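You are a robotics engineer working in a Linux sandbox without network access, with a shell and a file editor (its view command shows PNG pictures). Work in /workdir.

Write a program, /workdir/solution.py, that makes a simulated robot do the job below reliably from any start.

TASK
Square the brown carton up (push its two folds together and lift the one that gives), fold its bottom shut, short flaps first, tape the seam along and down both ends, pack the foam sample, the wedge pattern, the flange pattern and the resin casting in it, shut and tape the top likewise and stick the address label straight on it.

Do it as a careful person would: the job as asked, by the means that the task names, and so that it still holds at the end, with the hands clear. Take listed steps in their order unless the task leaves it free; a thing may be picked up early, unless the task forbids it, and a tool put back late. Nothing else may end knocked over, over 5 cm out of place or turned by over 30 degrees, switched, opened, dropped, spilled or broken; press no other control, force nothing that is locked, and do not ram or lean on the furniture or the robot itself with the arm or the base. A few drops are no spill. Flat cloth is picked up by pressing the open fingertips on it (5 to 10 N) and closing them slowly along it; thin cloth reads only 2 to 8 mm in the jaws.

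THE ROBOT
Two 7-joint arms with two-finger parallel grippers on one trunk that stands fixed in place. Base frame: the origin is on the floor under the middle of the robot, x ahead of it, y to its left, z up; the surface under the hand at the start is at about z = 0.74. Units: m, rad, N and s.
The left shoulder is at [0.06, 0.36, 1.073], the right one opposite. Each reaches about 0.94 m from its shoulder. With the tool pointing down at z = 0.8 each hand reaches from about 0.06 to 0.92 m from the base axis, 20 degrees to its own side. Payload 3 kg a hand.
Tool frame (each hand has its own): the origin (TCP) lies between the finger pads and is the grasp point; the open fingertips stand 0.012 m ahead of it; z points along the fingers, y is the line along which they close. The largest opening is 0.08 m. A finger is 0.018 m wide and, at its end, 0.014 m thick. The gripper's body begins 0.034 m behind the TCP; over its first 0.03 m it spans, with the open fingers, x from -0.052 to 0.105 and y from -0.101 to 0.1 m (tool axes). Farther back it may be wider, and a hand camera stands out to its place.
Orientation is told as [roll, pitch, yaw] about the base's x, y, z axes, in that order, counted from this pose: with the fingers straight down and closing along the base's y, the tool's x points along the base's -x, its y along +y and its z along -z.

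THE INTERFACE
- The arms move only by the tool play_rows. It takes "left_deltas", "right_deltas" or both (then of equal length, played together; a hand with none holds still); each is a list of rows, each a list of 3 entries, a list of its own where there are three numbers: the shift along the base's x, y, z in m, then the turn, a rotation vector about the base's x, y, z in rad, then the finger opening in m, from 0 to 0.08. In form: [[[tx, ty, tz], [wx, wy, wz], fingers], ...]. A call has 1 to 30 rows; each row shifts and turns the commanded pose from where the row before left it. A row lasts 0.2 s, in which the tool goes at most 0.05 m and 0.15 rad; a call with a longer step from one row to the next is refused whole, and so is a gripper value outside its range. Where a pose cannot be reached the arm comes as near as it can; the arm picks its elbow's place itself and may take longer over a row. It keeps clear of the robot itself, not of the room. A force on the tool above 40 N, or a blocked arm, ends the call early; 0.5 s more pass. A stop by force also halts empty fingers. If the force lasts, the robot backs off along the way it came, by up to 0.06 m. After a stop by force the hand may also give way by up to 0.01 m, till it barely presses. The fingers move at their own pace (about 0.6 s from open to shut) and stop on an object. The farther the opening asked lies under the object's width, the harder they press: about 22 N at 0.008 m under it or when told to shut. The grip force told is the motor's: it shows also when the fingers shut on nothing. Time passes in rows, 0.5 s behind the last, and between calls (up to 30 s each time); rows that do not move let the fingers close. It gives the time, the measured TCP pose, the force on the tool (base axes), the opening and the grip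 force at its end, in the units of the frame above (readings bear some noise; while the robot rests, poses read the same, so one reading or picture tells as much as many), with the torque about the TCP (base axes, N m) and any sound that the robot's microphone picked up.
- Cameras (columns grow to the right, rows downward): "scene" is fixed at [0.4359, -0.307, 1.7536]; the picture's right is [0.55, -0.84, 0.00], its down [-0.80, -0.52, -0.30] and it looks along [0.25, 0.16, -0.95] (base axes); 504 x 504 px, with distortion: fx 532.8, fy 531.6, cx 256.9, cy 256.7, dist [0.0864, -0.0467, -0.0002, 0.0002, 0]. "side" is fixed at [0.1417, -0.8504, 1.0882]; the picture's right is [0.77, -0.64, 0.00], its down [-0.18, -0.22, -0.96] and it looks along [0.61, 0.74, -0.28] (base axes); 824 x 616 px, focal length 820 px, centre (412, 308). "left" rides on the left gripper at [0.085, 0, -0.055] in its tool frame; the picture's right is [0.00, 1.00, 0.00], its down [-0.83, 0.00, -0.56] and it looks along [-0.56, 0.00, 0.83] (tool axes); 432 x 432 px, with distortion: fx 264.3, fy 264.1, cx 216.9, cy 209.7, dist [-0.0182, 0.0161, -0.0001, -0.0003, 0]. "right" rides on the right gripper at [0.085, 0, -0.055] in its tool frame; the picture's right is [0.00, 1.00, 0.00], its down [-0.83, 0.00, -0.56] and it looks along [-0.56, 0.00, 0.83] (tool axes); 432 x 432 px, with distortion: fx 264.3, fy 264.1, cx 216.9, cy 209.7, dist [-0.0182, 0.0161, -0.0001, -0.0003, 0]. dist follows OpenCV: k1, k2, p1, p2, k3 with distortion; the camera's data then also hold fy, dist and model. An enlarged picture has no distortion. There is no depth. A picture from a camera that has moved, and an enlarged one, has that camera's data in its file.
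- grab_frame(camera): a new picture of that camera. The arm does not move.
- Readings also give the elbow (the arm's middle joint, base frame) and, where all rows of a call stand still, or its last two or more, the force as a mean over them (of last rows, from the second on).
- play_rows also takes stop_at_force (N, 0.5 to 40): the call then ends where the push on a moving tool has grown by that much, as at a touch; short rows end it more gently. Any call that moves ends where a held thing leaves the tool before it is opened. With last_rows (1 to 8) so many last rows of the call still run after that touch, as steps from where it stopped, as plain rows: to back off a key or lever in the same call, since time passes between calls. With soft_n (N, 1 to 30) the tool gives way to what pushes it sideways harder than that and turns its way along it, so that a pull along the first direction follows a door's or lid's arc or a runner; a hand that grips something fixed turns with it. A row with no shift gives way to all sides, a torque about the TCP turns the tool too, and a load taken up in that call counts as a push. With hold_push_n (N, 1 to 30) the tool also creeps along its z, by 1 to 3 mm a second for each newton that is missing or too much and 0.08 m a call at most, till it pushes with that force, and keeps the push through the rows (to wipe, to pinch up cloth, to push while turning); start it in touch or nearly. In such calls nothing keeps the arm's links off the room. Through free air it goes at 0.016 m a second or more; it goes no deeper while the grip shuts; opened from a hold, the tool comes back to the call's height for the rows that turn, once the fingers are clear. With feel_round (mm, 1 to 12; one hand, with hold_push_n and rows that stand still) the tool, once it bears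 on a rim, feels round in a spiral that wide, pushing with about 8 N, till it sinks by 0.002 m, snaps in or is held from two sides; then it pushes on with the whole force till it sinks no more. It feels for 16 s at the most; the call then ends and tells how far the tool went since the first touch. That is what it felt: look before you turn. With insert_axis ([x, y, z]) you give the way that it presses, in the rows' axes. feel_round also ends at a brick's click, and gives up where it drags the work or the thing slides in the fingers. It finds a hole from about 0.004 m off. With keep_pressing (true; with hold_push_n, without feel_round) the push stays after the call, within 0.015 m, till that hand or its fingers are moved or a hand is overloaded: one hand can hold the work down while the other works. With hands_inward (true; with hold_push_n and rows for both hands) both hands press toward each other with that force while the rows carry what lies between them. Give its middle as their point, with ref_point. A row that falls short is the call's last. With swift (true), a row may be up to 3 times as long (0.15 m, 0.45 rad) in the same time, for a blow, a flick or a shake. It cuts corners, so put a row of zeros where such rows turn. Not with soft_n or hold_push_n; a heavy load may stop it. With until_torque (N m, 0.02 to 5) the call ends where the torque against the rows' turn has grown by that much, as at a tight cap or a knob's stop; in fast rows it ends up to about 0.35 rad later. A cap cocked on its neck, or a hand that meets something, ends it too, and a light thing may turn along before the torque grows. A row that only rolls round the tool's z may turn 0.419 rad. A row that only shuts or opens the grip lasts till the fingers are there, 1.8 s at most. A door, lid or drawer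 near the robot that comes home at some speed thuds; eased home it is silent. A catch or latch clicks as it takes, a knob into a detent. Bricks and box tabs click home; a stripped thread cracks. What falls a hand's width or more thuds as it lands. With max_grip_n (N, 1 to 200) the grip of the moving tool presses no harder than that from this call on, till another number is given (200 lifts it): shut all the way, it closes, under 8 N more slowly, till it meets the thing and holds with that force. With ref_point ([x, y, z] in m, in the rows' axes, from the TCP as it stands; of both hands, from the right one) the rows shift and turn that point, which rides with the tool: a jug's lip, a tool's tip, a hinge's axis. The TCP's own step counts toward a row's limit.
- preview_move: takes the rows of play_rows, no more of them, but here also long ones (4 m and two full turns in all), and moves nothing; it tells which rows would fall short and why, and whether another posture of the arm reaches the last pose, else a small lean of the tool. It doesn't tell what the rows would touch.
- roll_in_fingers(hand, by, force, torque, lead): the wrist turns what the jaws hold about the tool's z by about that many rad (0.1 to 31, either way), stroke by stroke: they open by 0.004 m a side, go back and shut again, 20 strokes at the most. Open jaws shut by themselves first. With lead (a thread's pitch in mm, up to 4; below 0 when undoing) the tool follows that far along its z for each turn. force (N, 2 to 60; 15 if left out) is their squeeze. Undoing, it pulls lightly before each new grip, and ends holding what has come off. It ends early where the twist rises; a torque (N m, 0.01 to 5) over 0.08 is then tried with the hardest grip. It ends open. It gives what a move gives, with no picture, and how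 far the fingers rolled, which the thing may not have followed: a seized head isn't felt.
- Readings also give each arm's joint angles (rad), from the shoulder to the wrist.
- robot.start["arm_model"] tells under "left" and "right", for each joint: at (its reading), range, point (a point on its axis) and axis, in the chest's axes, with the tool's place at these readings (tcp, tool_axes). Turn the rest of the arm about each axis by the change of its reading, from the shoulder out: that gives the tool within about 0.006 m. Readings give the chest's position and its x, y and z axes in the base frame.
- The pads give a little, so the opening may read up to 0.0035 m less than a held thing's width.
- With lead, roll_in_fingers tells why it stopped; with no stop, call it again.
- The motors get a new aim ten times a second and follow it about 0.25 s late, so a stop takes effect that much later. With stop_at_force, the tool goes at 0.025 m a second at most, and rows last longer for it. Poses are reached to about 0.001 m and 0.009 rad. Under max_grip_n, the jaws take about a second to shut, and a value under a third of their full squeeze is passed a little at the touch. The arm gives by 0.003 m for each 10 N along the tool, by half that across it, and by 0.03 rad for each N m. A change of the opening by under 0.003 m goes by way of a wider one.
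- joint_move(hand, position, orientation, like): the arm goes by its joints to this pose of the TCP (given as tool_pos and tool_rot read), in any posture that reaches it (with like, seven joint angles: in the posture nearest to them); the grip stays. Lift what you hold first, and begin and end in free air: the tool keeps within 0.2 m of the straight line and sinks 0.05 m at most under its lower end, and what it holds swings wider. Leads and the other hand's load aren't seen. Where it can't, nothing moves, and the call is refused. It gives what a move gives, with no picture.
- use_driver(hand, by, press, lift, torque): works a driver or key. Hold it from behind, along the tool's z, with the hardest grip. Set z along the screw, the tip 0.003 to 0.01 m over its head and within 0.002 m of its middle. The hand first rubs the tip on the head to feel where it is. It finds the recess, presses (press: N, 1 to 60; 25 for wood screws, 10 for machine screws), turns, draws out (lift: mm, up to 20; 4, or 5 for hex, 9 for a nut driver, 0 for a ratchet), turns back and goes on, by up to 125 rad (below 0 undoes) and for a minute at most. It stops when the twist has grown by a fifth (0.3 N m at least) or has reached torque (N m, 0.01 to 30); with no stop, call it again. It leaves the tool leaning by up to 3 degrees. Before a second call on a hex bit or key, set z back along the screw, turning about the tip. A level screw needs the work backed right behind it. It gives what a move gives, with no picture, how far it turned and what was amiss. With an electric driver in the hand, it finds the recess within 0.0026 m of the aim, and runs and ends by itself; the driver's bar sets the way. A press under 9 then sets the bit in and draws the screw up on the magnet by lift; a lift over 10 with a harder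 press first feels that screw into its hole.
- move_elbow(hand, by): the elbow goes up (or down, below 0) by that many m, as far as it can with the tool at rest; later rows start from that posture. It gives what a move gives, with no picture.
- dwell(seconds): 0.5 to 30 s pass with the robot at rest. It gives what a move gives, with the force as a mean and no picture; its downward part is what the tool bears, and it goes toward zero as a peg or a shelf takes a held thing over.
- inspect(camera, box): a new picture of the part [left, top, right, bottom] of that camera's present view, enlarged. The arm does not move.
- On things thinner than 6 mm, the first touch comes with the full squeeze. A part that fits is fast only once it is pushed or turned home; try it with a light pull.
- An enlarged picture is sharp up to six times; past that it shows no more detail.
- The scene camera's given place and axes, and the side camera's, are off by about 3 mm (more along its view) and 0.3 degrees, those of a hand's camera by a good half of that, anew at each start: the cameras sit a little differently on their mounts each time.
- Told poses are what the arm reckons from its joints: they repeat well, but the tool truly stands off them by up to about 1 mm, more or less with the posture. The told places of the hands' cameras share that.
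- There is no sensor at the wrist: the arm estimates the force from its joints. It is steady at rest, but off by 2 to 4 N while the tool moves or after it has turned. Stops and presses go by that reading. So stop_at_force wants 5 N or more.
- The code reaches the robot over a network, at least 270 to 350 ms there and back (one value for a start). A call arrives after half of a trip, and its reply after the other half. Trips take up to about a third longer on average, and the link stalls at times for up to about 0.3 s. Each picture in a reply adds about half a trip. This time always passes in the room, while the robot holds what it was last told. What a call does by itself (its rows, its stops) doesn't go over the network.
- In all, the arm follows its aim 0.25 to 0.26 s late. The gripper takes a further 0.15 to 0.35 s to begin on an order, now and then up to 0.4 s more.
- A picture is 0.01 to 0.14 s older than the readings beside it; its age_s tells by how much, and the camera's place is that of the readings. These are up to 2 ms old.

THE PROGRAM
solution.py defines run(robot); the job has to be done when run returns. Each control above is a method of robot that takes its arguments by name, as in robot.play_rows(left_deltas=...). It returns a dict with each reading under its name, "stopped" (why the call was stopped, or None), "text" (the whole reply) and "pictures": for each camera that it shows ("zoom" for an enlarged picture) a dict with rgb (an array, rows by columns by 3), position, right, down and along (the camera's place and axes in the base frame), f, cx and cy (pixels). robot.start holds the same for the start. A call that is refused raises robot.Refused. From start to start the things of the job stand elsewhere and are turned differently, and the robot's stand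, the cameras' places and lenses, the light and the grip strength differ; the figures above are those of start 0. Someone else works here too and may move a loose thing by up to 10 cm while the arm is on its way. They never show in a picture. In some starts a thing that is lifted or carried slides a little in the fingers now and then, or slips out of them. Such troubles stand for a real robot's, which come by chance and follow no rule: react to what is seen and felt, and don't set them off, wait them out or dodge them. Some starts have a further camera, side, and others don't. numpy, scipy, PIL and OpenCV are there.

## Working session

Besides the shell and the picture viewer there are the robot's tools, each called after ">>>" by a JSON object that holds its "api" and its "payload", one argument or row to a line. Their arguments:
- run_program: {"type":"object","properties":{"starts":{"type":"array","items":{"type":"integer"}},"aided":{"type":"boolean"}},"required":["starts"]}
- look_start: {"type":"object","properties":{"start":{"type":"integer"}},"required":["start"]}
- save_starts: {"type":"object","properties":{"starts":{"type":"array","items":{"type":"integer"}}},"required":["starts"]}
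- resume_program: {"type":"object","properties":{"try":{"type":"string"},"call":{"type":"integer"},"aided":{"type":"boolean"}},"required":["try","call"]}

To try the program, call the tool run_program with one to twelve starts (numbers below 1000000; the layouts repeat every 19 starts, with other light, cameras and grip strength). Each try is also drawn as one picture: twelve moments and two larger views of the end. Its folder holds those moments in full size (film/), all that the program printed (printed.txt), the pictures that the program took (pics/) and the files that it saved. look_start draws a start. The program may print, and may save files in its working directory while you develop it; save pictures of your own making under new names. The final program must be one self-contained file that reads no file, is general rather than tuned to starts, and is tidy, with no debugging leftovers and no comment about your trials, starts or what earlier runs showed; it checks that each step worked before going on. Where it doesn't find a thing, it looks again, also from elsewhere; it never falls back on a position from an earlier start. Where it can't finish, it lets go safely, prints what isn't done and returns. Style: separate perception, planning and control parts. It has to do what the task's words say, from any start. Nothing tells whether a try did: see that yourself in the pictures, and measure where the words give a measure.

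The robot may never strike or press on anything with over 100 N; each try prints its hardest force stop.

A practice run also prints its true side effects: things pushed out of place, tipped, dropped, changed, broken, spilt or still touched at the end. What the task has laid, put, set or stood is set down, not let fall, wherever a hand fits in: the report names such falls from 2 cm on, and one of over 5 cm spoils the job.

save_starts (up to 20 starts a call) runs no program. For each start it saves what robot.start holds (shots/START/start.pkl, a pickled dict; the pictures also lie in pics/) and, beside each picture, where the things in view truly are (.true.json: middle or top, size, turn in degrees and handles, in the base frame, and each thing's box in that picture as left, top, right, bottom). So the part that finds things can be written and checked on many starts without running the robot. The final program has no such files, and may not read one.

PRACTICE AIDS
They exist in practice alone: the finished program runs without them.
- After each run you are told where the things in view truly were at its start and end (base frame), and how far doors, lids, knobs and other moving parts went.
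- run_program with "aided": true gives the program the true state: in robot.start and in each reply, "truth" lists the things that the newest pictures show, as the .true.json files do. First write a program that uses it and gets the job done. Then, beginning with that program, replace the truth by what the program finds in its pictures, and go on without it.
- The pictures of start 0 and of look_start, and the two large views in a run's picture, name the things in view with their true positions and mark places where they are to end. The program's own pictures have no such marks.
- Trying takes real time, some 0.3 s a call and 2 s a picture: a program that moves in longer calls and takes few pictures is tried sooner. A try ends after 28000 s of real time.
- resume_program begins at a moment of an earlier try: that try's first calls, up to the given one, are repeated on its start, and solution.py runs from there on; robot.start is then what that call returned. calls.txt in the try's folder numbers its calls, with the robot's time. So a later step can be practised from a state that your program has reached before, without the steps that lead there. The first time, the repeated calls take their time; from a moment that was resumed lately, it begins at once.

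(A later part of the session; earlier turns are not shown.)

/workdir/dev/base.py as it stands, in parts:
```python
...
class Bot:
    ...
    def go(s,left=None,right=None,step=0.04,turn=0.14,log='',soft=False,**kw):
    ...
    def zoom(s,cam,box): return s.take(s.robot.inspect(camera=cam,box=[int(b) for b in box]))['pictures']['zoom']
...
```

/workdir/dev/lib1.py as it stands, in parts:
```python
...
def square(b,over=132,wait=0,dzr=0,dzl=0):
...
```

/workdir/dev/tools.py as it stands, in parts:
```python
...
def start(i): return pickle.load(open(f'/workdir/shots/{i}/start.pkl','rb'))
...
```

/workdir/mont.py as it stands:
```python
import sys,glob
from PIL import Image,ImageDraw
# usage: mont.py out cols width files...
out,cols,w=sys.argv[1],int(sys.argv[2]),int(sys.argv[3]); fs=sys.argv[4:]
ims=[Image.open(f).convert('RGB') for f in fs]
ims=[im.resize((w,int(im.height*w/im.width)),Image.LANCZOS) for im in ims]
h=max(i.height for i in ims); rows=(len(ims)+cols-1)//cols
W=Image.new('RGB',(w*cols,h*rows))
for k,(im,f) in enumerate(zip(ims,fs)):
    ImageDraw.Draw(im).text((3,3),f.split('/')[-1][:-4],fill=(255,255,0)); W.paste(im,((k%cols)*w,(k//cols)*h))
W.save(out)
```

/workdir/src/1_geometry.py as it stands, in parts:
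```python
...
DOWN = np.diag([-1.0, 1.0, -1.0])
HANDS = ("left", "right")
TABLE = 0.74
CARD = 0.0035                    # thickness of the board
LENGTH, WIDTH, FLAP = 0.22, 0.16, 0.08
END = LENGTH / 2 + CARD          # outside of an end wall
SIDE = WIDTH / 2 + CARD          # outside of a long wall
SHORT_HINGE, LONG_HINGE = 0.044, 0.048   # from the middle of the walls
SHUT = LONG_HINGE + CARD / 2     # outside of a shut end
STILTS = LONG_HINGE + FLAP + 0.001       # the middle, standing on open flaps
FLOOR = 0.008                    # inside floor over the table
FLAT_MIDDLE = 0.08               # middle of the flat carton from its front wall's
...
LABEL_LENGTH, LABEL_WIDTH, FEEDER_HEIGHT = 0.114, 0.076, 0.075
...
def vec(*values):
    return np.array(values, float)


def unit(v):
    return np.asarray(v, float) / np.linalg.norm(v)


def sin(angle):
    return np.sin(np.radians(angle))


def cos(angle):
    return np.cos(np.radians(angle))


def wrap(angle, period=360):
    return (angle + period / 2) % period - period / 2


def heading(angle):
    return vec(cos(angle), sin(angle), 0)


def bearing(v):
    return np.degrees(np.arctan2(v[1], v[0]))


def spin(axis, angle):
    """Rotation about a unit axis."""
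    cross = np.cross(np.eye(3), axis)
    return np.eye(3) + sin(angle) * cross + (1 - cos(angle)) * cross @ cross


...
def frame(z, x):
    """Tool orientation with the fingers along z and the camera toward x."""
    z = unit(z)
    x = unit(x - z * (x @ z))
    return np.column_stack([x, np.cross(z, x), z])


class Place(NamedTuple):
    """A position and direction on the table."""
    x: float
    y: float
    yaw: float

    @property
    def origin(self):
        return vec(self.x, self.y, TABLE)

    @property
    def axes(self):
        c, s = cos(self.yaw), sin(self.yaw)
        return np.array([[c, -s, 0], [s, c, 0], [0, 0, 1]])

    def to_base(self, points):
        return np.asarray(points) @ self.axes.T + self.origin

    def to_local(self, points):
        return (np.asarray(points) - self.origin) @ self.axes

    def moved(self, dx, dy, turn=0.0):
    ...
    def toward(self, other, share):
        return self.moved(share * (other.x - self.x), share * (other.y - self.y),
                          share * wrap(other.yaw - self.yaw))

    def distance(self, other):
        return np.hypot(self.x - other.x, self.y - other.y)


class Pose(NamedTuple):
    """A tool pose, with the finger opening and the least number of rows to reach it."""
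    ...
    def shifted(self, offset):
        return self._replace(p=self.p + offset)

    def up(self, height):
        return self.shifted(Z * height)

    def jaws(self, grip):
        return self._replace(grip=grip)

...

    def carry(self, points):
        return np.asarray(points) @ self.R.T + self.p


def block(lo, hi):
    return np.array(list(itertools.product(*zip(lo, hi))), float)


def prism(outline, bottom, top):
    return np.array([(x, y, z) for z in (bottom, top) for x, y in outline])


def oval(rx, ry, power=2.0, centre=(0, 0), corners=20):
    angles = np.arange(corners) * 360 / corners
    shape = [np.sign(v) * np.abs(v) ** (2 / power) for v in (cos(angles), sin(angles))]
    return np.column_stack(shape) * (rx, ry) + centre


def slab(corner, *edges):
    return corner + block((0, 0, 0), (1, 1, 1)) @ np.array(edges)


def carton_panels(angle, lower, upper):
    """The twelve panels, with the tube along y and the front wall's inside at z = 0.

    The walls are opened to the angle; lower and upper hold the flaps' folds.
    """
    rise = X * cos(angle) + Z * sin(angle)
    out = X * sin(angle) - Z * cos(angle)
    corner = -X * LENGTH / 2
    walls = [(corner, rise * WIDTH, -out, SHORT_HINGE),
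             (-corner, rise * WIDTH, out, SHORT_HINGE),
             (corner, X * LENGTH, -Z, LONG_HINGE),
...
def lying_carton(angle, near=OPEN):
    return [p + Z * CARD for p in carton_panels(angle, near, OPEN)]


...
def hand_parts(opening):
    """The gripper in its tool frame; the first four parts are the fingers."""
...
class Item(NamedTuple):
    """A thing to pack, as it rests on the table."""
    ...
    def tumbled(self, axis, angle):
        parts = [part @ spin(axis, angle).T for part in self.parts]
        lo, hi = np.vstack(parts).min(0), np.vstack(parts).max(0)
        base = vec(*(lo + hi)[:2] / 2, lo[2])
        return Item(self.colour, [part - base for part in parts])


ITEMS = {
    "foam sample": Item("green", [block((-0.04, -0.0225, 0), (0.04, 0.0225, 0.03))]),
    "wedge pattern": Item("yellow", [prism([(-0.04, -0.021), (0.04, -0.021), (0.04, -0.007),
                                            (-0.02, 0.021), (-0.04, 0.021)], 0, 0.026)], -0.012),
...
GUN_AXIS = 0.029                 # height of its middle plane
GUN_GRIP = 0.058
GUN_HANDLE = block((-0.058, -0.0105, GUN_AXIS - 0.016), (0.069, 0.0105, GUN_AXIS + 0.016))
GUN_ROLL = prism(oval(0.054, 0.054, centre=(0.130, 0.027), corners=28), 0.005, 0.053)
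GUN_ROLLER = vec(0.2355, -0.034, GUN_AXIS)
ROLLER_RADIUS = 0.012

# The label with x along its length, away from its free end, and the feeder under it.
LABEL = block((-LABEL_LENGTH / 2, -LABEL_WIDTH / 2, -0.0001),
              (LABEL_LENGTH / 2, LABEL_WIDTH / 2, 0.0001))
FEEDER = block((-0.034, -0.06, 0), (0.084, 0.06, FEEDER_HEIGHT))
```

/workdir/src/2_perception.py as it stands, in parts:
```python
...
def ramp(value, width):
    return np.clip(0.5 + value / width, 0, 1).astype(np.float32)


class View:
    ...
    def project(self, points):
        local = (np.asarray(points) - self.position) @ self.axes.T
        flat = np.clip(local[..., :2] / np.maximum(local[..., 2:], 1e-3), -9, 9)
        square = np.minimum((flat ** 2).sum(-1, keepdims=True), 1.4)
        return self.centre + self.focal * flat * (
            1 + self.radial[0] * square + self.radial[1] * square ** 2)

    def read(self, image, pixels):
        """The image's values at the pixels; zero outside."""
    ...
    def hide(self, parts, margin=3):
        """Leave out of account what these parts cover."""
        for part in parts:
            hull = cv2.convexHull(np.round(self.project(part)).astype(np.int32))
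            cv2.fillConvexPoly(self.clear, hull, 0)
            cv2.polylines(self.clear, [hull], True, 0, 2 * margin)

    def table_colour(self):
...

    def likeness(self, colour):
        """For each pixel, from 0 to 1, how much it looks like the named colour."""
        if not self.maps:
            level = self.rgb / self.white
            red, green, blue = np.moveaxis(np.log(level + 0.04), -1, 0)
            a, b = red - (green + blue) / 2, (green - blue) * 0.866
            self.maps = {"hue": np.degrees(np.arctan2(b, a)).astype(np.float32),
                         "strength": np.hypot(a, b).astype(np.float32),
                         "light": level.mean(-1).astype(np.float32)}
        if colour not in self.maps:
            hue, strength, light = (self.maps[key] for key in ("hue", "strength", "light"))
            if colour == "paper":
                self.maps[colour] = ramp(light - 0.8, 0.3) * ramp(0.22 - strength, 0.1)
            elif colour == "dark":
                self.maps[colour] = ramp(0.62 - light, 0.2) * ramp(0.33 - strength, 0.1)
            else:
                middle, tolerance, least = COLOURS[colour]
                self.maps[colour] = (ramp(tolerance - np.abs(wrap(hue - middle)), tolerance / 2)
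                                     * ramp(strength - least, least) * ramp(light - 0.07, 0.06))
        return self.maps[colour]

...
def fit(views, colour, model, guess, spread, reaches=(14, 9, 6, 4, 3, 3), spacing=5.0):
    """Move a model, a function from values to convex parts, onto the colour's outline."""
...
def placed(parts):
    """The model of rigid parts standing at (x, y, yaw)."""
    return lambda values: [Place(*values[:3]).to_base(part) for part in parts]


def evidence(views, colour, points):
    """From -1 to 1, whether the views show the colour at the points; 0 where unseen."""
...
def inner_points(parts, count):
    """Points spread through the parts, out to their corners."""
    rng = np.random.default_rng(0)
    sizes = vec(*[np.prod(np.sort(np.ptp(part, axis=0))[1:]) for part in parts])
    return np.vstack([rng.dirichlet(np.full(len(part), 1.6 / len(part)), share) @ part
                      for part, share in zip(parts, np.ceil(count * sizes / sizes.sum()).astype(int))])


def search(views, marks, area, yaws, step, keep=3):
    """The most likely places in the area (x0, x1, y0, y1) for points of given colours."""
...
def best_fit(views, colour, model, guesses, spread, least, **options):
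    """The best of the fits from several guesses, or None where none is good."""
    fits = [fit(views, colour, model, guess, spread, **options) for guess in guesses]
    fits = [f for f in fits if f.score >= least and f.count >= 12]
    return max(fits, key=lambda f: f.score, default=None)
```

View /workdir/v/m.png

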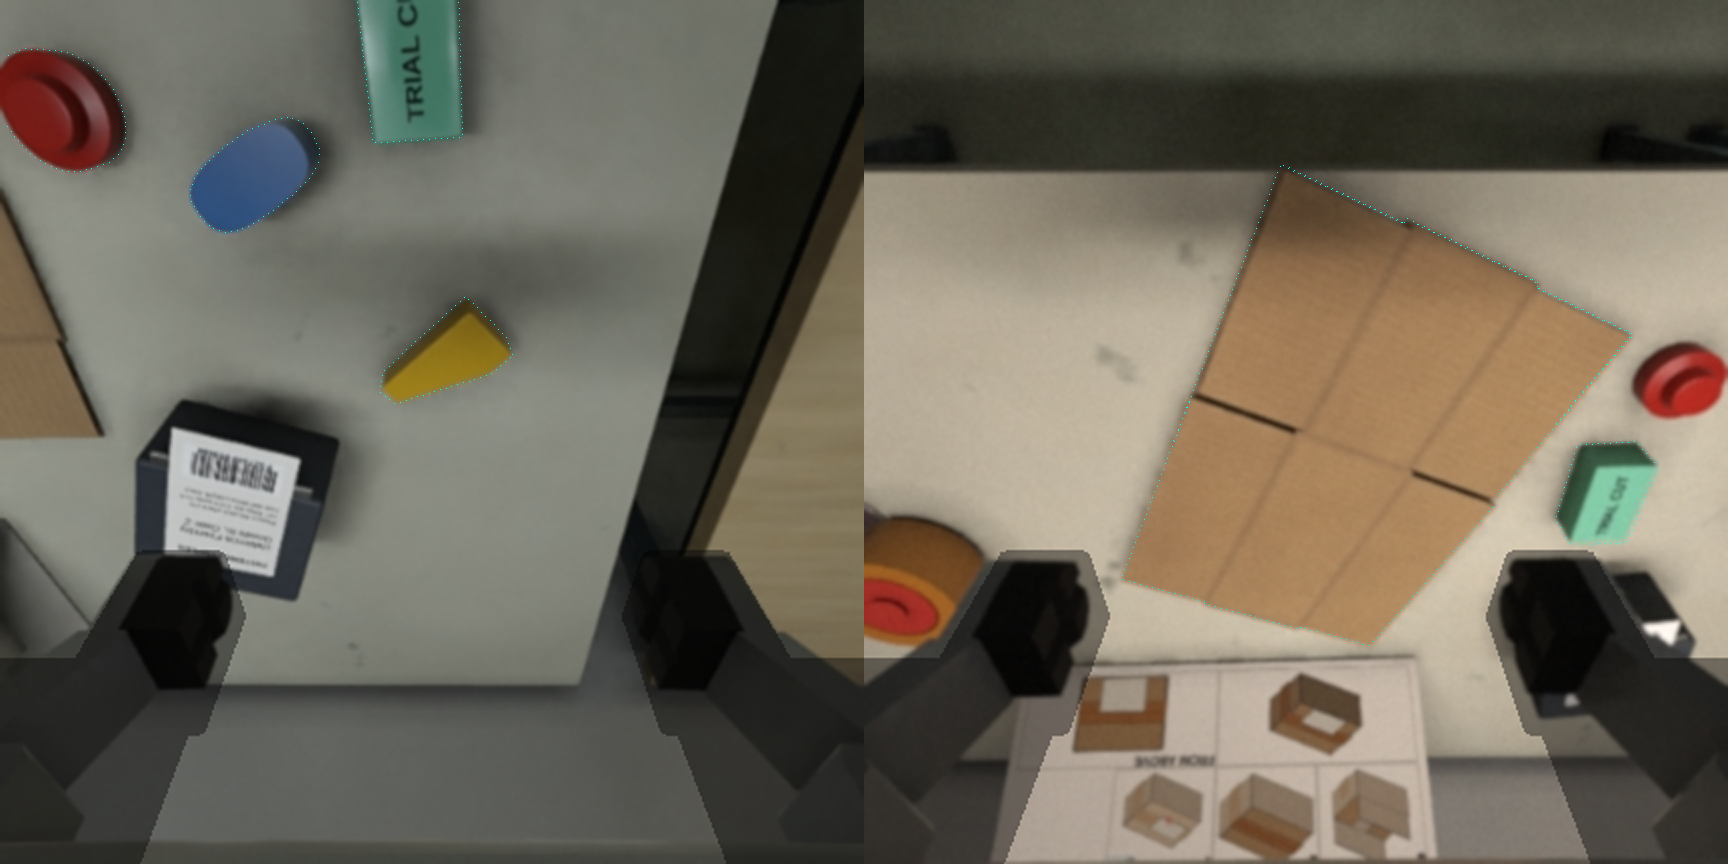

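```bash
cd /workdir; python3 - <<'E'
from PIL import Image
import glob
print(glob.glob('runs/00[12]*/pics/*zoom.png'), glob.glob('pics/*')[:10])
E
python3 mont.py v/m.png 3 560 runs/037_start3/pics/230_left.png runs/041_start3/pics/252_right.png runs/041_start3/pics/248_left.png
```

```text
['runs/002_start0/pics/004_zoom.png', 'runs/002_start0/pics/005_zoom.png', 'runs/002_start0/pics/007_zoom.png', 'runs/002_start0/pics/001_zoom.png', 'runs/002_start0/pics/006_zoom.png', 'runs/002_start0/pics/010_zoom.png', 'runs/002_start0/pics/003_zoom.png', 'runs/002_start0/pics/002_zoom.png'] []
```

View /workdir/v/m.png

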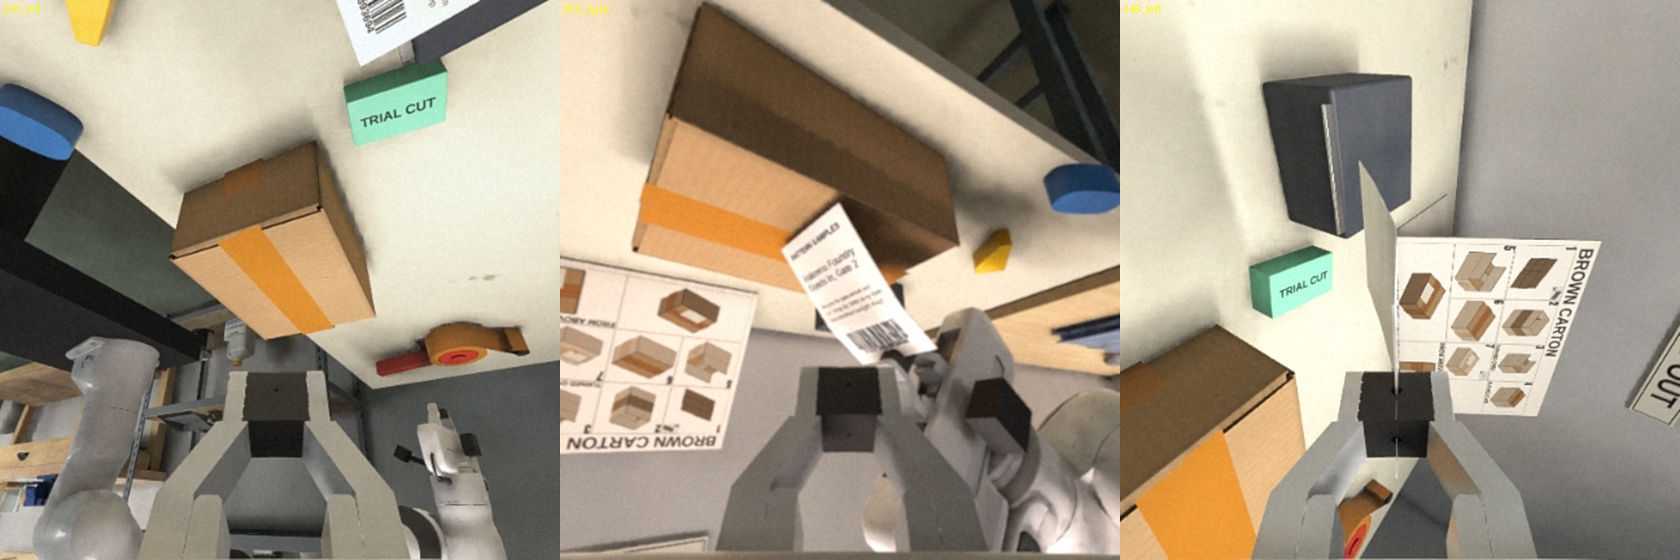

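```bash
cd /workdir; python3 mont.py v/m.png 4 440 runs/002_start0/pics/00[1-7]_zoom.png runs/002_start0/pics/010_zoom.png
```

```text
(no output)
```

View /workdir/v/m.png

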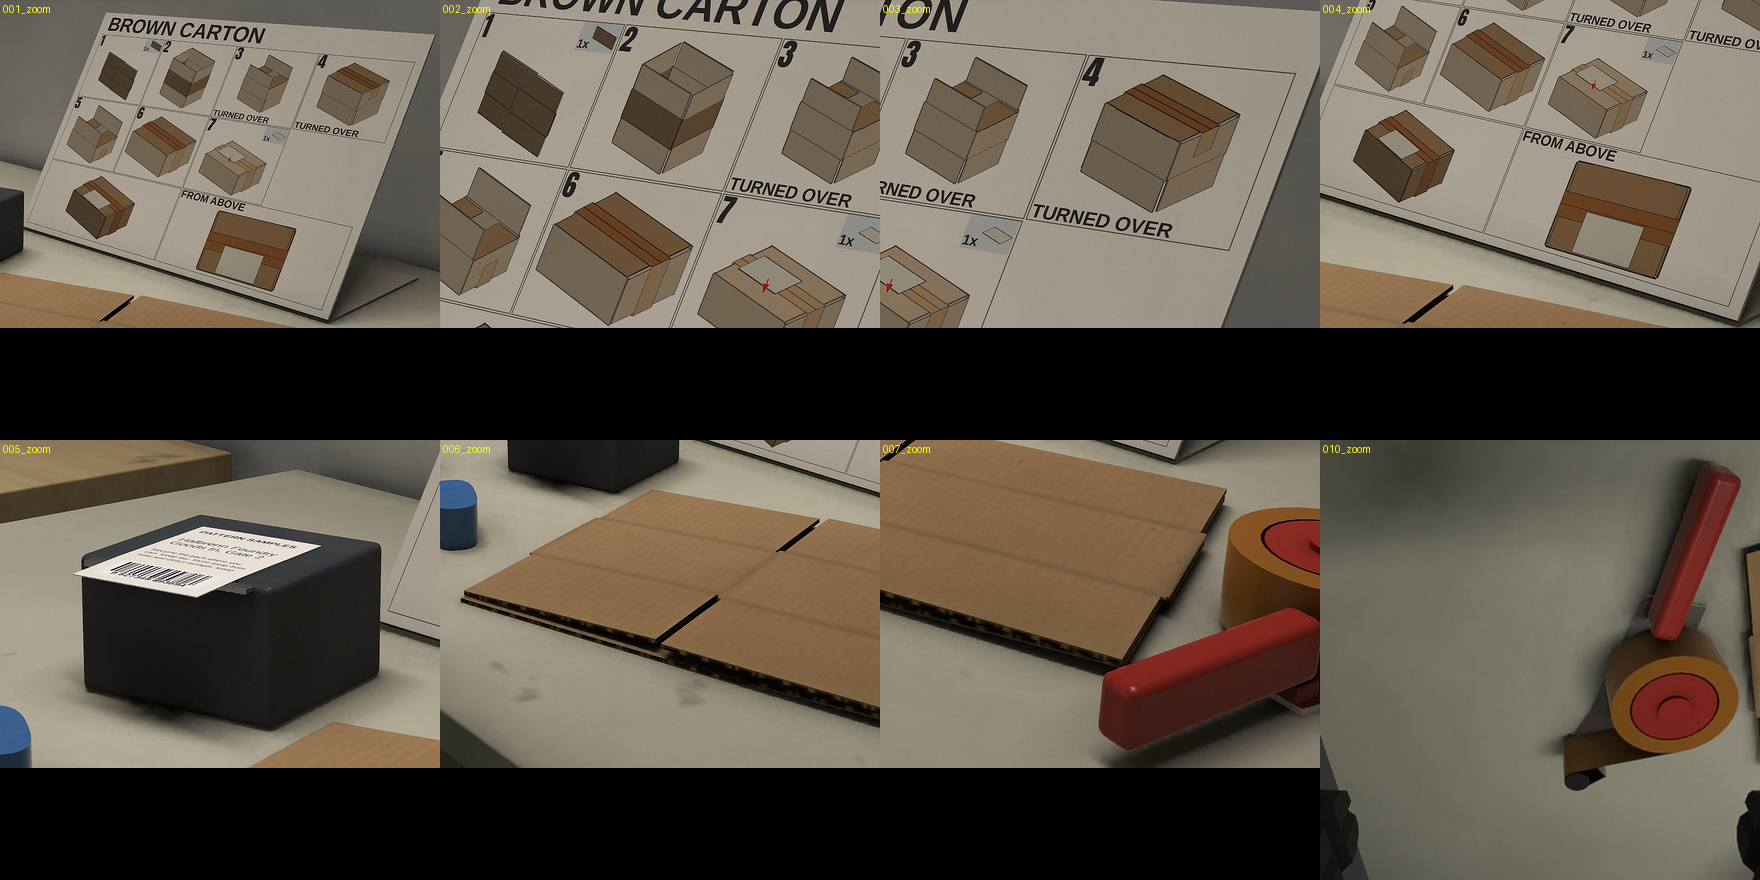

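```bash
cd /workdir; grep -H "^slip" runs/*/log.txt | cut -c1-120; for r in 022 023 024 025 026 027 037 040; do ls runs/${r}_*/pics/*right.png 2>/dev/null | grep -v 000_; done; grep -h "heard\|STOP" runs/*/log.txt | sed 's/.*STOP/STOP/' | cut -c1-110 | sort | uniq -c | sort -rn | head -12; cat runs/040_start3/log.txt | cut -c1-900 | tail -14
```

```text
runs/007_start0/log.txt:slip 1.1164904272461924 [-0.0931  0.0176  0.0018] [ 0.0574  0.0002 -0.0005]
runs/007_start0/log.txt:slip 2.0284408532516554 [-0.0936  0.017   0.0033] [ 0.0581  0.0005 -0.0008]
runs/007_start0/log.txt:slip 2.0284408532516554 [-0.0936  0.017   0.0033] [ 0.0581  0.0005 -0.0008]
runs/007_start0/log.txt:slip 2.0248830122585413 [-0.0936  0.0174  0.0033] [ 0.0585 -0.     -0.001 ]
runs/007_start0/log.txt:slip 2.0109263303971727 [-0.0939  0.0172  0.0033] [ 0.0581 -0.     -0.0007]
runs/007_start0/log.txt:slip 1.4792948045858678 [-0.0934  0.0175  0.0024] [ 0.058  -0.0003 -0.0007]
runs/021_start3/log.txt:slip 13.1 [-0.0913  0.0173  0.0213] [ 0.0571 -0.     -0.0127]
runs/022_start3/log.txt:slip 0.4 [-0.0936  0.017   0.0007] [ 0.0584  0.     -0.    ]
runs/022_start3/log.txt:slip 0.2 [-0.0938  0.0174  0.0003] [0.0582 0.0004 0.0003]
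runs/024_start3/log.txt:slip 1.4 [-0.0934  0.0165  0.0022] [ 0.0591  0.0004 -0.001 ]
runs/024_start3/log.txt:slip 0.8 [-0.0936  0.0175  0.0012] [ 0.0591 -0.0002 -0.0004]
runs/037_start3/log.txt:slip 2.0 [-0.0934  0.0175  0.0033] [ 0.0575  0.0003 -0.0019]
runs/038_start3/log.txt:slip 1.9 [-0.0935  0.0175  0.0031] [ 0.0585 -0.0001 -0.0016]
runs/040_start3/log.txt:slip 0.9 [-0.0935  0.0174  0.0015] [ 0.0588  0.0006 -0.0022]
runs/022_start3/pics/067_right.png
runs/023_start3/pics/046_right.png
runs/024_start3/pics/057_right.png
      9    > heard: rip
      4    > heard: snap
      3 STOP stopped in row 2 (right hand): the force on the tool passed its limit 
      3 STOP stopped in row 17 (left hand): the force on the tool passed its limit 
      3 STOP stopped in row 1 (left hand): the force on the tool changed by as much
      2 STOP stopped in row 8 (right hand): the force on the tool passed its limit 
      2 STOP stopped in row 30 (left hand): the arm was blocked (arm near the other
      2 STOP stopped in row 3 (left hand): the force on the tool passed its limit a
      2 STOP stopped in row 10 (left hand): the force on the tool passed its limit 
      2    > heard: rip, rip, rip
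      2    > heard: rip, rip
      1 STOP stopped in row 7 (right hand): the force on the tool passed its limit 
[556] up r p499,-362,1005 e0.3,2.1,-2.0 a5 F4,2,-6 M0.2,-0.1,-0.3 w22.0  
slip 0.9 [-0.0935  0.0174  0.0015] [ 0.0588  0.0006 -0.0022]
[564]  l p611,-34,854 e0.2,0.6,4.8 a5 F-2,2,8 M-0.2,0.3,0.2 w60.2 q0.2,0.7,0.3,1.7,1.0,0.9,-2.2 
   T held C:[0.664, -0.147, 0.79] y-106 t90 gun:[0.493, -0.37, 0.967] y57 t91 bb=90 bt=90.1 ft=89.9 lt=89.8 rt=89.8 bw=91.1 lw=88.9 rw=88.9
[566]  r p457,-380,904 e-0.4,2.4,-2.1 a5 F3,3,-4 M0.1,0.1,-0.2 w22.0 q-0.4,0.2,0.5,3.0,-2.7,1.6,0.6 
(15,-50,80) -2,-6 M-0.0 w22 | (6,-50,80) 2,-4 M-0.5 w22 | (6,-39,80) 1,-8 M-0.5 w22 | (6,-28,80) 1,-7 M-0.5 w22 | (6,-17,80) 0,-7 M-0.4 w23 | (6,-6,80) 0,-8 M-0.4 w23 | (7,2,80) -1,-8 M-0.4 w23 | (4,8,59) -1,-6 M0.1 w22 | (-0,9,29) -0,-2 M-0.0 w22 | (-20,8,25) -0,3 M-0.1 w23 | (-40,8,22) -1,2 M-0.2 w23 | (-40,30,22) -4,-7 M0.2 w22 | (-40,60,22) -4,-6 M0.3 w22 | (-40,90,22) -3,-7 M0.3 w22 | (-40,120,22) -5,-7 M0.3 w22 | (-40,150,22) -4,-7 M0.3 w22
   T  C:[0.663, -0.147, 0.79] y-107 t90 gun:[0.512, -0.184, 1.139] y-107 t90 bb=90 bt=90.1 ft=89.9 lt=89.8 rt=89.8 bw=91.1 lw=88.9 rw=88.9
[598]  r p584,-313,966 e-0.4,2.5,-1.4 a4 F2,3,-5 M0.2,-0.1,-0.2 w22.0 q-0.4,0.1,0.6,2.7,-2.6,1.3,-0.2 
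(15,-50,42) -3,-6 M0.2 w22 | (0,-50,42) 3,-5 M-0.5 w22 | (0,-39,42) 1,-7 M-0.5 w22 | (0,-28,42) -0,-7 M-0.4 w22 | (0,-17,42) 1,-8 M-0.4 w22 | (0,-6,42) -1,-7 M-0.5 w22 | (5,1,42) -2,-6 M-0.1 w22 | (4,8,42) -4,-7 M0.2 w22 | (0,9,29) -0,-4 M-0.0 w22 | (-20,8,25) 1,-0 M-0.5 w23 | (-40,8,22) -2,2 M-0.2 w24 | (-40,30,22) -4,-6 M0.2 w22 | (-40,60,22) -3,-7 M0.3 w22 | (-40,90,22) -4,-6 M0.3 w22 | (-40,120,22) -3,-6 M0.3 w22 | (-40,150,22) -4,-7 M0.3 w22
   T  C:[0.664, -0.146, 0.79] y-107 t90 gun:[0.612, -0.213, 1.137] y-106 t90 bb=90 fb=90 bt=90.1 ft=89.9 lt=89.8 rt=89.8 bw=91.2 lw=88.8 rw=88.8
[629]  r p506,-394,904 e-0.7,2.8,-1.1 a11 F3,2,-4 M0.1,0.1,-0.1 w22.0 q-0.4,0.2,0.4,2.9,-2.8,1.6,0.6 
(15,-50,80) -3,-6 M-0.0 w22 | (6,-50,80) 3,-6 M-0.6 w22 RIP | (6,-39,80) 1,-8 M-0.6 w23 RIP | (6,-28,80) 0,-6 M-0.6 w23 SNAP, RIP | (6,-17,80) 2,-8 M-0.5 w23 RIP | (6,-6,80) 0,-6 M-0.4 w23 RIP | (7,2,80) 1,-8 M-0.3 w23 | (4,8,59) 1,-4 M-0.3 w22 RIP | (0,9,29) -0,-5 M-0.1 w22 RIP | (-20,8,25) 2,-3 M-0.5 w24 | (-40,8,22) -1,3 M-0.2 w24 | (-40,30,22) -4,-7 M0.4 w22 RIP | (-40,60,22) -4,-8 M0.3 w22 | (-40,90,22) -3,-8 M0.4 w22 | (-40,120,22) -4,-5 M0.4 w22 SNAP | (-40,150,22) -4,-6 M0.3 w22
   T  C:[0.664, -0.146, 0.79] y-107 t90 gun:[0.561, -0.199, 1.135] y-105 t90 bb=90 fb=90 rb=89.7 bt=90 ft=89.9 lt=89.8 rt=89.8 bw=91.2 lw=88.8 rw=88.8
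wall 278.49255776405334
```

```bash
cd /workdir; python3 - <<'E'
import re
p='src/1_geometry.py'; s=open(p).read()
s=s.replace('''    def carry(self, points):
        return np.asarray(points) @ self.R.T + self.p
''','''    def carry(self, points):
        return np.asarray(points) @ self.R.T + self.p

    def holding(self, hold):
        """The tool pose that puts a thing here; hold is the thing's pose in the tool frame."""
        R = self.R @ hold.R.T
        return self._replace(p=self.p - R @ hold.p, R=R)


class Box(NamedTuple):
    """An obstacle that rises from the table."""
    place: Place
    lo: np.ndarray
    hi: np.ndarray

    @staticmethod
    def about(place, parts):
        points = np.vstack(parts)
        return Box(place, vec(*points.min(0)[:2], -1), points.max(0))

    def gap(self, points):
        """The distance to the nearest of the points; below 0 where one lies inside."""
        local = self.place.to_local(points)
        beyond = np.maximum(self.lo - local, local - self.hi)
        return (np.linalg.norm(np.maximum(beyond, 0), axis=1) + np.minimum(beyond.max(1), 0)).min()


class Table(NamedTuple):
    front: float
    left: float
    back: float                  # foot of the instruction board
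''')
s=s.replace('''    @property
    def hi(self):
        return np.vstack(self.parts).max(0)
''','''    @property
    def hi(self):
        return np.vstack(self.parts).max(0)

    @property
    def width(self):
        return self.grip_width or self.hi[1] - self.lo[1]
''')
s=s.replace('''        return Item(self.colour, [part - base for part in parts])
''','''        return Item(self.colour, [part - base for part in parts])

    def postures(self):
        """The ways it may lie after a fall, the usual one first."""
        return [self] + [self.tumbled(X, angle) for angle in (180, 90, -90)]
''')
s=s.replace('''ROLLER_RADIUS = 0.012
''','''GUN_BLADE = vec(0.2245, -0.009, GUN_AXIS)
GUN_NOSE = block((0.17, -0.047, 0.004), (0.248, -0.005, 0.054))
ROLLER_RADIUS = 0.012


def gun_hold(slip=0.0, along=0.0, deeper=0.0, across=0.0):
    """The gun's pose in the tool frame, turned and shifted from the planned grip."""
    R = spin(Y, -slip) @ DOWN
    return Pose(vec(-along, across, deeper) - R @ vec(GUN_GRIP, 0, GUN_AXIS), R)

''')
s=s.replace('''FEEDER = block((-0.034, -0.06, 0), (0.084, 0.06, FEEDER_HEIGHT))''','''FEEDER = block((-0.034, -0.06, 0), (0.084, 0.06, FEEDER_HEIGHT))
LABEL_GRIP = 0.053               # from its middle


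def label_hold(droop=12.0, turn=0.0, along=0.0, across=0.0):
    """The label's pose in the tool frame, when held by its free end."""
    R = np.column_stack([Z, X, Y]) @ spin(Z, turn) @ spin(Y, droop)
    return Pose(R @ vec(LABEL_GRIP + along, across, 0), R)''')
open(p,'w').write(s)

p='src/2_perception.py'; s=open(p).read()
s=s.replace('''            if colour == "paper":
                self.maps[colour] = ramp(light - 0.8, 0.3) * ramp(0.22 - strength, 0.1)
            elif colour == "dark":
                self.maps[colour] = ramp(0.62 - light, 0.2) * ramp(0.33 - strength, 0.1)''','''            if colour == "pale":
                self.maps[colour] = ramp(light - 0.58, 0.2) * ramp(0.22 - strength, 0.1)
            elif colour == "dark":
                self.maps[colour] = ramp(0.55 - light, 0.2) * ramp(0.45 - strength, 0.1)''')
s=s.replace('''        for part in parts:
            hull = cv2.convexHull(np.round(self.project(part)).astype(np.int32))
''','''        for part in parts:
            if ((part - self.position) @ self.axes[2]).min() < 0.01:
                continue
            hull = cv2.convexHull(np.round(self.project(part)).astype(np.int32))
''')
open(p,'w').write(s)
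E
cat > src/2b_finders.py <<'E'


# ======================================================================
# Perception: finding and checking the things
# ======================================================================

PLACE_SPREAD = (0.02, 0.02, 15)


class Found(NamedTuple):
    place: Place
    state: np.ndarray            # angles of walls or flaps
    score: float


def level_grid(xs, ys, height=0.0):
    return np.stack(np.meshgrid(xs, ys, [height], indexing="ij"), -1)[:, :, 0]


def locate(views, colour, shape, states=((),), near=None, area=None,
           yaws=range(0, 360, 15), least=0.55, spacing=5.0):
    """Find shape(state) at the expected place or else anywhere in the area; None if not there."""
    def model(values):
        return placed(shape(values[3:]))(values)

    def attempt(guesses):
        spread = PLACE_SPREAD + (20,) * len(states[0])
        return best_fit(views, colour, model, guesses, spread, least, spacing=spacing)

    fits = [attempt([(*near, *state) for state in states])] if near else []
    if area and not (fits and fits[0] and fits[0].score > 0.75):
        for state in states:
            parts = shape(state)
            marks = [(colour, inner_points(parts, 150 if len(parts) > 2 else 40))]
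            fits.append(attempt([(*place, *state)
                                 for place in search(views, marks, area, yaws, 0.01, keep=2)]))
    best = max(filter(None, fits), key=lambda f: f.score, default=None)
    return best and Found(Place(*best.values[:2], wrap(best.values[2])), best.values[3:], best.score)


def find_table(views, things):
    """The table's edges, and the foot of the board with its brown drawings."""
    xs, ys = np.arange(0.2, 1.2, 0.005), np.arange(-0.7, 0.7, 0.005)
    grid = level_grid(xs, ys, TABLE)
    bare = evidence(views, "pale", grid) > 0.2

    def run_of(shares):
        first = last = shares.argmax()
        while first > 0 and shares[first - 1] > 0.15:
            first -= 1
        while last < len(shares) - 1 and shares[last + 1] > 0.15:
            last += 1
        return first, last

    front = xs[run_of(bare[xs < 0.7][:, ys < 0.25].mean(1))[0]]
    left = ys[ys > 0.1][run_of(bare[(xs > front) & (xs < front + 0.3)][:, ys > 0.1].mean(0))[1]]
    for view in views:
        view.hide(things, margin=8)
    brown = (evidence(views, "card", grid) > 0.2)[:, ys < 0.05].sum(1) >= 3
    beyond = xs[brown & (xs > front + 0.3)]
    return Table(front, left, beyond[0] - 0.03 if len(beyond) else front + 0.38)


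def lying_shape(state):
    return lying_carton(max(state[0], 0.5))


def find_flat_carton(views, area, near=None):
    """The flat or partly opened carton; the slots between its flaps tell its two ends apart."""
    found = locate(views, "card", lying_shape, [(2,)], near, area, range(0, 180, 10))
    if found is None or found.state[0] > 8:
        return found
    slot = np.array([(WIDTH - LENGTH / 2, side * y, 0.011)
                     for side in (-1, 1) for y in np.arange(0.06, 0.12, 0.005)])

    def darkest(place):
        return max(-evidence(views, "card", place.to_base(slot + X * shift)).mean()
                   for shift in np.arange(-0.006, 0.007, 0.002))

    def dullest(place):
        return min(sum(view.shade(place.to_base(slot + X * shift)) for view in views)
                   for shift in np.arange(-0.006, 0.007, 0.002))

    turned = Place(*found.place.to_base(X * 2 * FLAT_MIDDLE)[:2], wrap(found.place.yaw + 180))
    if dullest(turned) < dullest(found.place):
        return locate(views, "card", lying_shape, [(2,)], turned)
    return found


def find_item(views, item, near=None, area=None):
    yaws = [0] if item.round else range(0, 360, 30)
    return locate(views, item.colour, lambda _: item.parts, near=near, area=area, yaws=yaws,
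                  spacing=2.5)


def find_gun(views, area):
    ring = prism(oval(0.046, 0.046, centre=GUN_ROLL.mean(0)[:2], corners=16), 0.053, 0.053)
    marks = [("red", inner_points([GUN_HANDLE], 30)), ("tape", ring)]
    guesses = search(views, marks, area, range(0, 360, 10), 0.008)
    best = best_fit(views, "gun", placed([GUN_HANDLE, GUN_ROLL]), guesses, PLACE_SPREAD, 0.45,
                    spacing=3.0)
    return best and Place(*best.values)


def find_label(views, area):
    """The place of the label, as it lies on its feeder."""
    rim = level_grid(np.arange(-0.025, 0.08, 0.015), (-0.05, 0.05), FEEDER_HEIGHT).reshape(-1, 3)
    paper = level_grid(np.arange(-0.05, 0.051, 0.02), (-0.031, 0.031), FEEDER_HEIGHT).reshape(-1, 3)
    rear = level_grid((0.07,), np.arange(-0.03, 0.031, 0.015), FEEDER_HEIGHT).reshape(-1, 3)
    guesses = search(views, [("dark", np.vstack([rim, rear])), ("pale", paper)], area,
                     range(-90, 91, 10), 0.006, keep=2)
    feeder = best_fit(views, "dark", placed([FEEDER]), guesses, PLACE_SPREAD, 0.4, spacing=3.0)
    if feeder is None:
        return None
    label = fit(views, "pale", placed([LABEL + Z * FEEDER_HEIGHT]), feeder.values,
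                (0.004, 0.004, 3), reaches=(5, 4, 3, 3), spacing=3.0)
    return Place(*(label if label.score > 0.5 else feeder).values)


def handle_seen(view, tool, guess=(0, 0, 0)):
    """Slip, depth and side shift of the gun's handle, as the holding hand's camera sees them."""
    front = block((-0.036, *GUN_HANDLE.min(0)[1:]), (0.04, *GUN_HANDLE.max(0)[1:]))

    def model(values):
        return [tool.carry(gun_hold(values[0], 0, values[1], values[2]).carry(front))]

    guesses = [(guess[0] + slip, *guess[1:]) for slip in (0, -6, 6, -12, 12, -18, 18)]
    best = best_fit([view], "red", model, guesses, (10, 0.004, 0.003), 0.4,
                    reaches=(24, 16, 10, 6, 4, 4))
    return best and best.values


def gun_seen(view, tool, slip, deeper):
    """How far the gun has slid along its handle, as the other hand's camera sees it."""
    def model(values):
        hold = gun_hold(*values)
        return [tool.carry(hold.carry(part)) for part in (GUN_HANDLE, GUN_ROLL)]

    best = best_fit([view], "gun", model, [(slip, 0, deeper, 0)], (1, 0.01, 0.002, 0.003), 0.3,
                    spacing=3.0)
    return best and best.values


def label_seen(view, tool):
    """The label's pose in the frame of the tool that holds it."""
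    def model(values):
        return [tool.carry(label_hold(*values).carry(LABEL))]

    guesses = [(12, turn, 0, 0) for turn in (0, -10, 10, -20, 20)]
    best = best_fit([view], "pale", model, guesses, (6, 10, 0.006, 0.006), 0.4, spacing=3.0)
    return best and label_hold(*best.values)


def find_stuck_label(views, place, near):
    """The label on the shut carton, in the carton's frame."""
    def model(values):
        return [place.to_base(LABEL @ spin(Z, values[2]).T + vec(*values[:2], 2 * SHUT))]

    guesses = [(near[0] + dx, near[1], turn) for dx in (0, -0.015, 0.015) for turn in (0, -12, 12)]
    best = best_fit(views, "pale", model, guesses, PLACE_SPREAD, 0.5, spacing=3.0)
    return best and best.values


def tape_seen(view, place, line):
    """At which points of a line through the seam's plane the tape's stronger colour shows."""
    def strength(offsets):
        points = place.to_base(line[:, None] + Y * np.array(offsets)[:, None])
        return np.median(view.read(view.map("strength"), view.project(points)), axis=1)

    bare = strength((-0.055, -0.048, -0.041, 0.041, 0.048, 0.055))
    return np.minimum(strength((-0.012, -0.009, -0.006)), strength((0.006, 0.009, 0.012))) - bare > 0.08


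def tape_cover(views, place, top):
    """The share of the seam under tape, and the lengths of the left and the right tail."""
    depths = np.arange(0.008, 0.044, 0.004)
    seam, tails = [], []
    for view, side in zip(views, (-1, 1)):
        seam.append(tape_seen(view, place, np.array([(side * x, 0, top)
                                                     for x in np.arange(0.005, 0.105, 0.01)])))
        tail = tape_seen(view, place, np.array([(side * END, 0, top - depth) for depth in depths]))
        tails.append(depths[tail].max() if tail[:3].sum() >= 2 else 0.0)
    return np.mean(seam), *tails


def packed_span(view, place, item):
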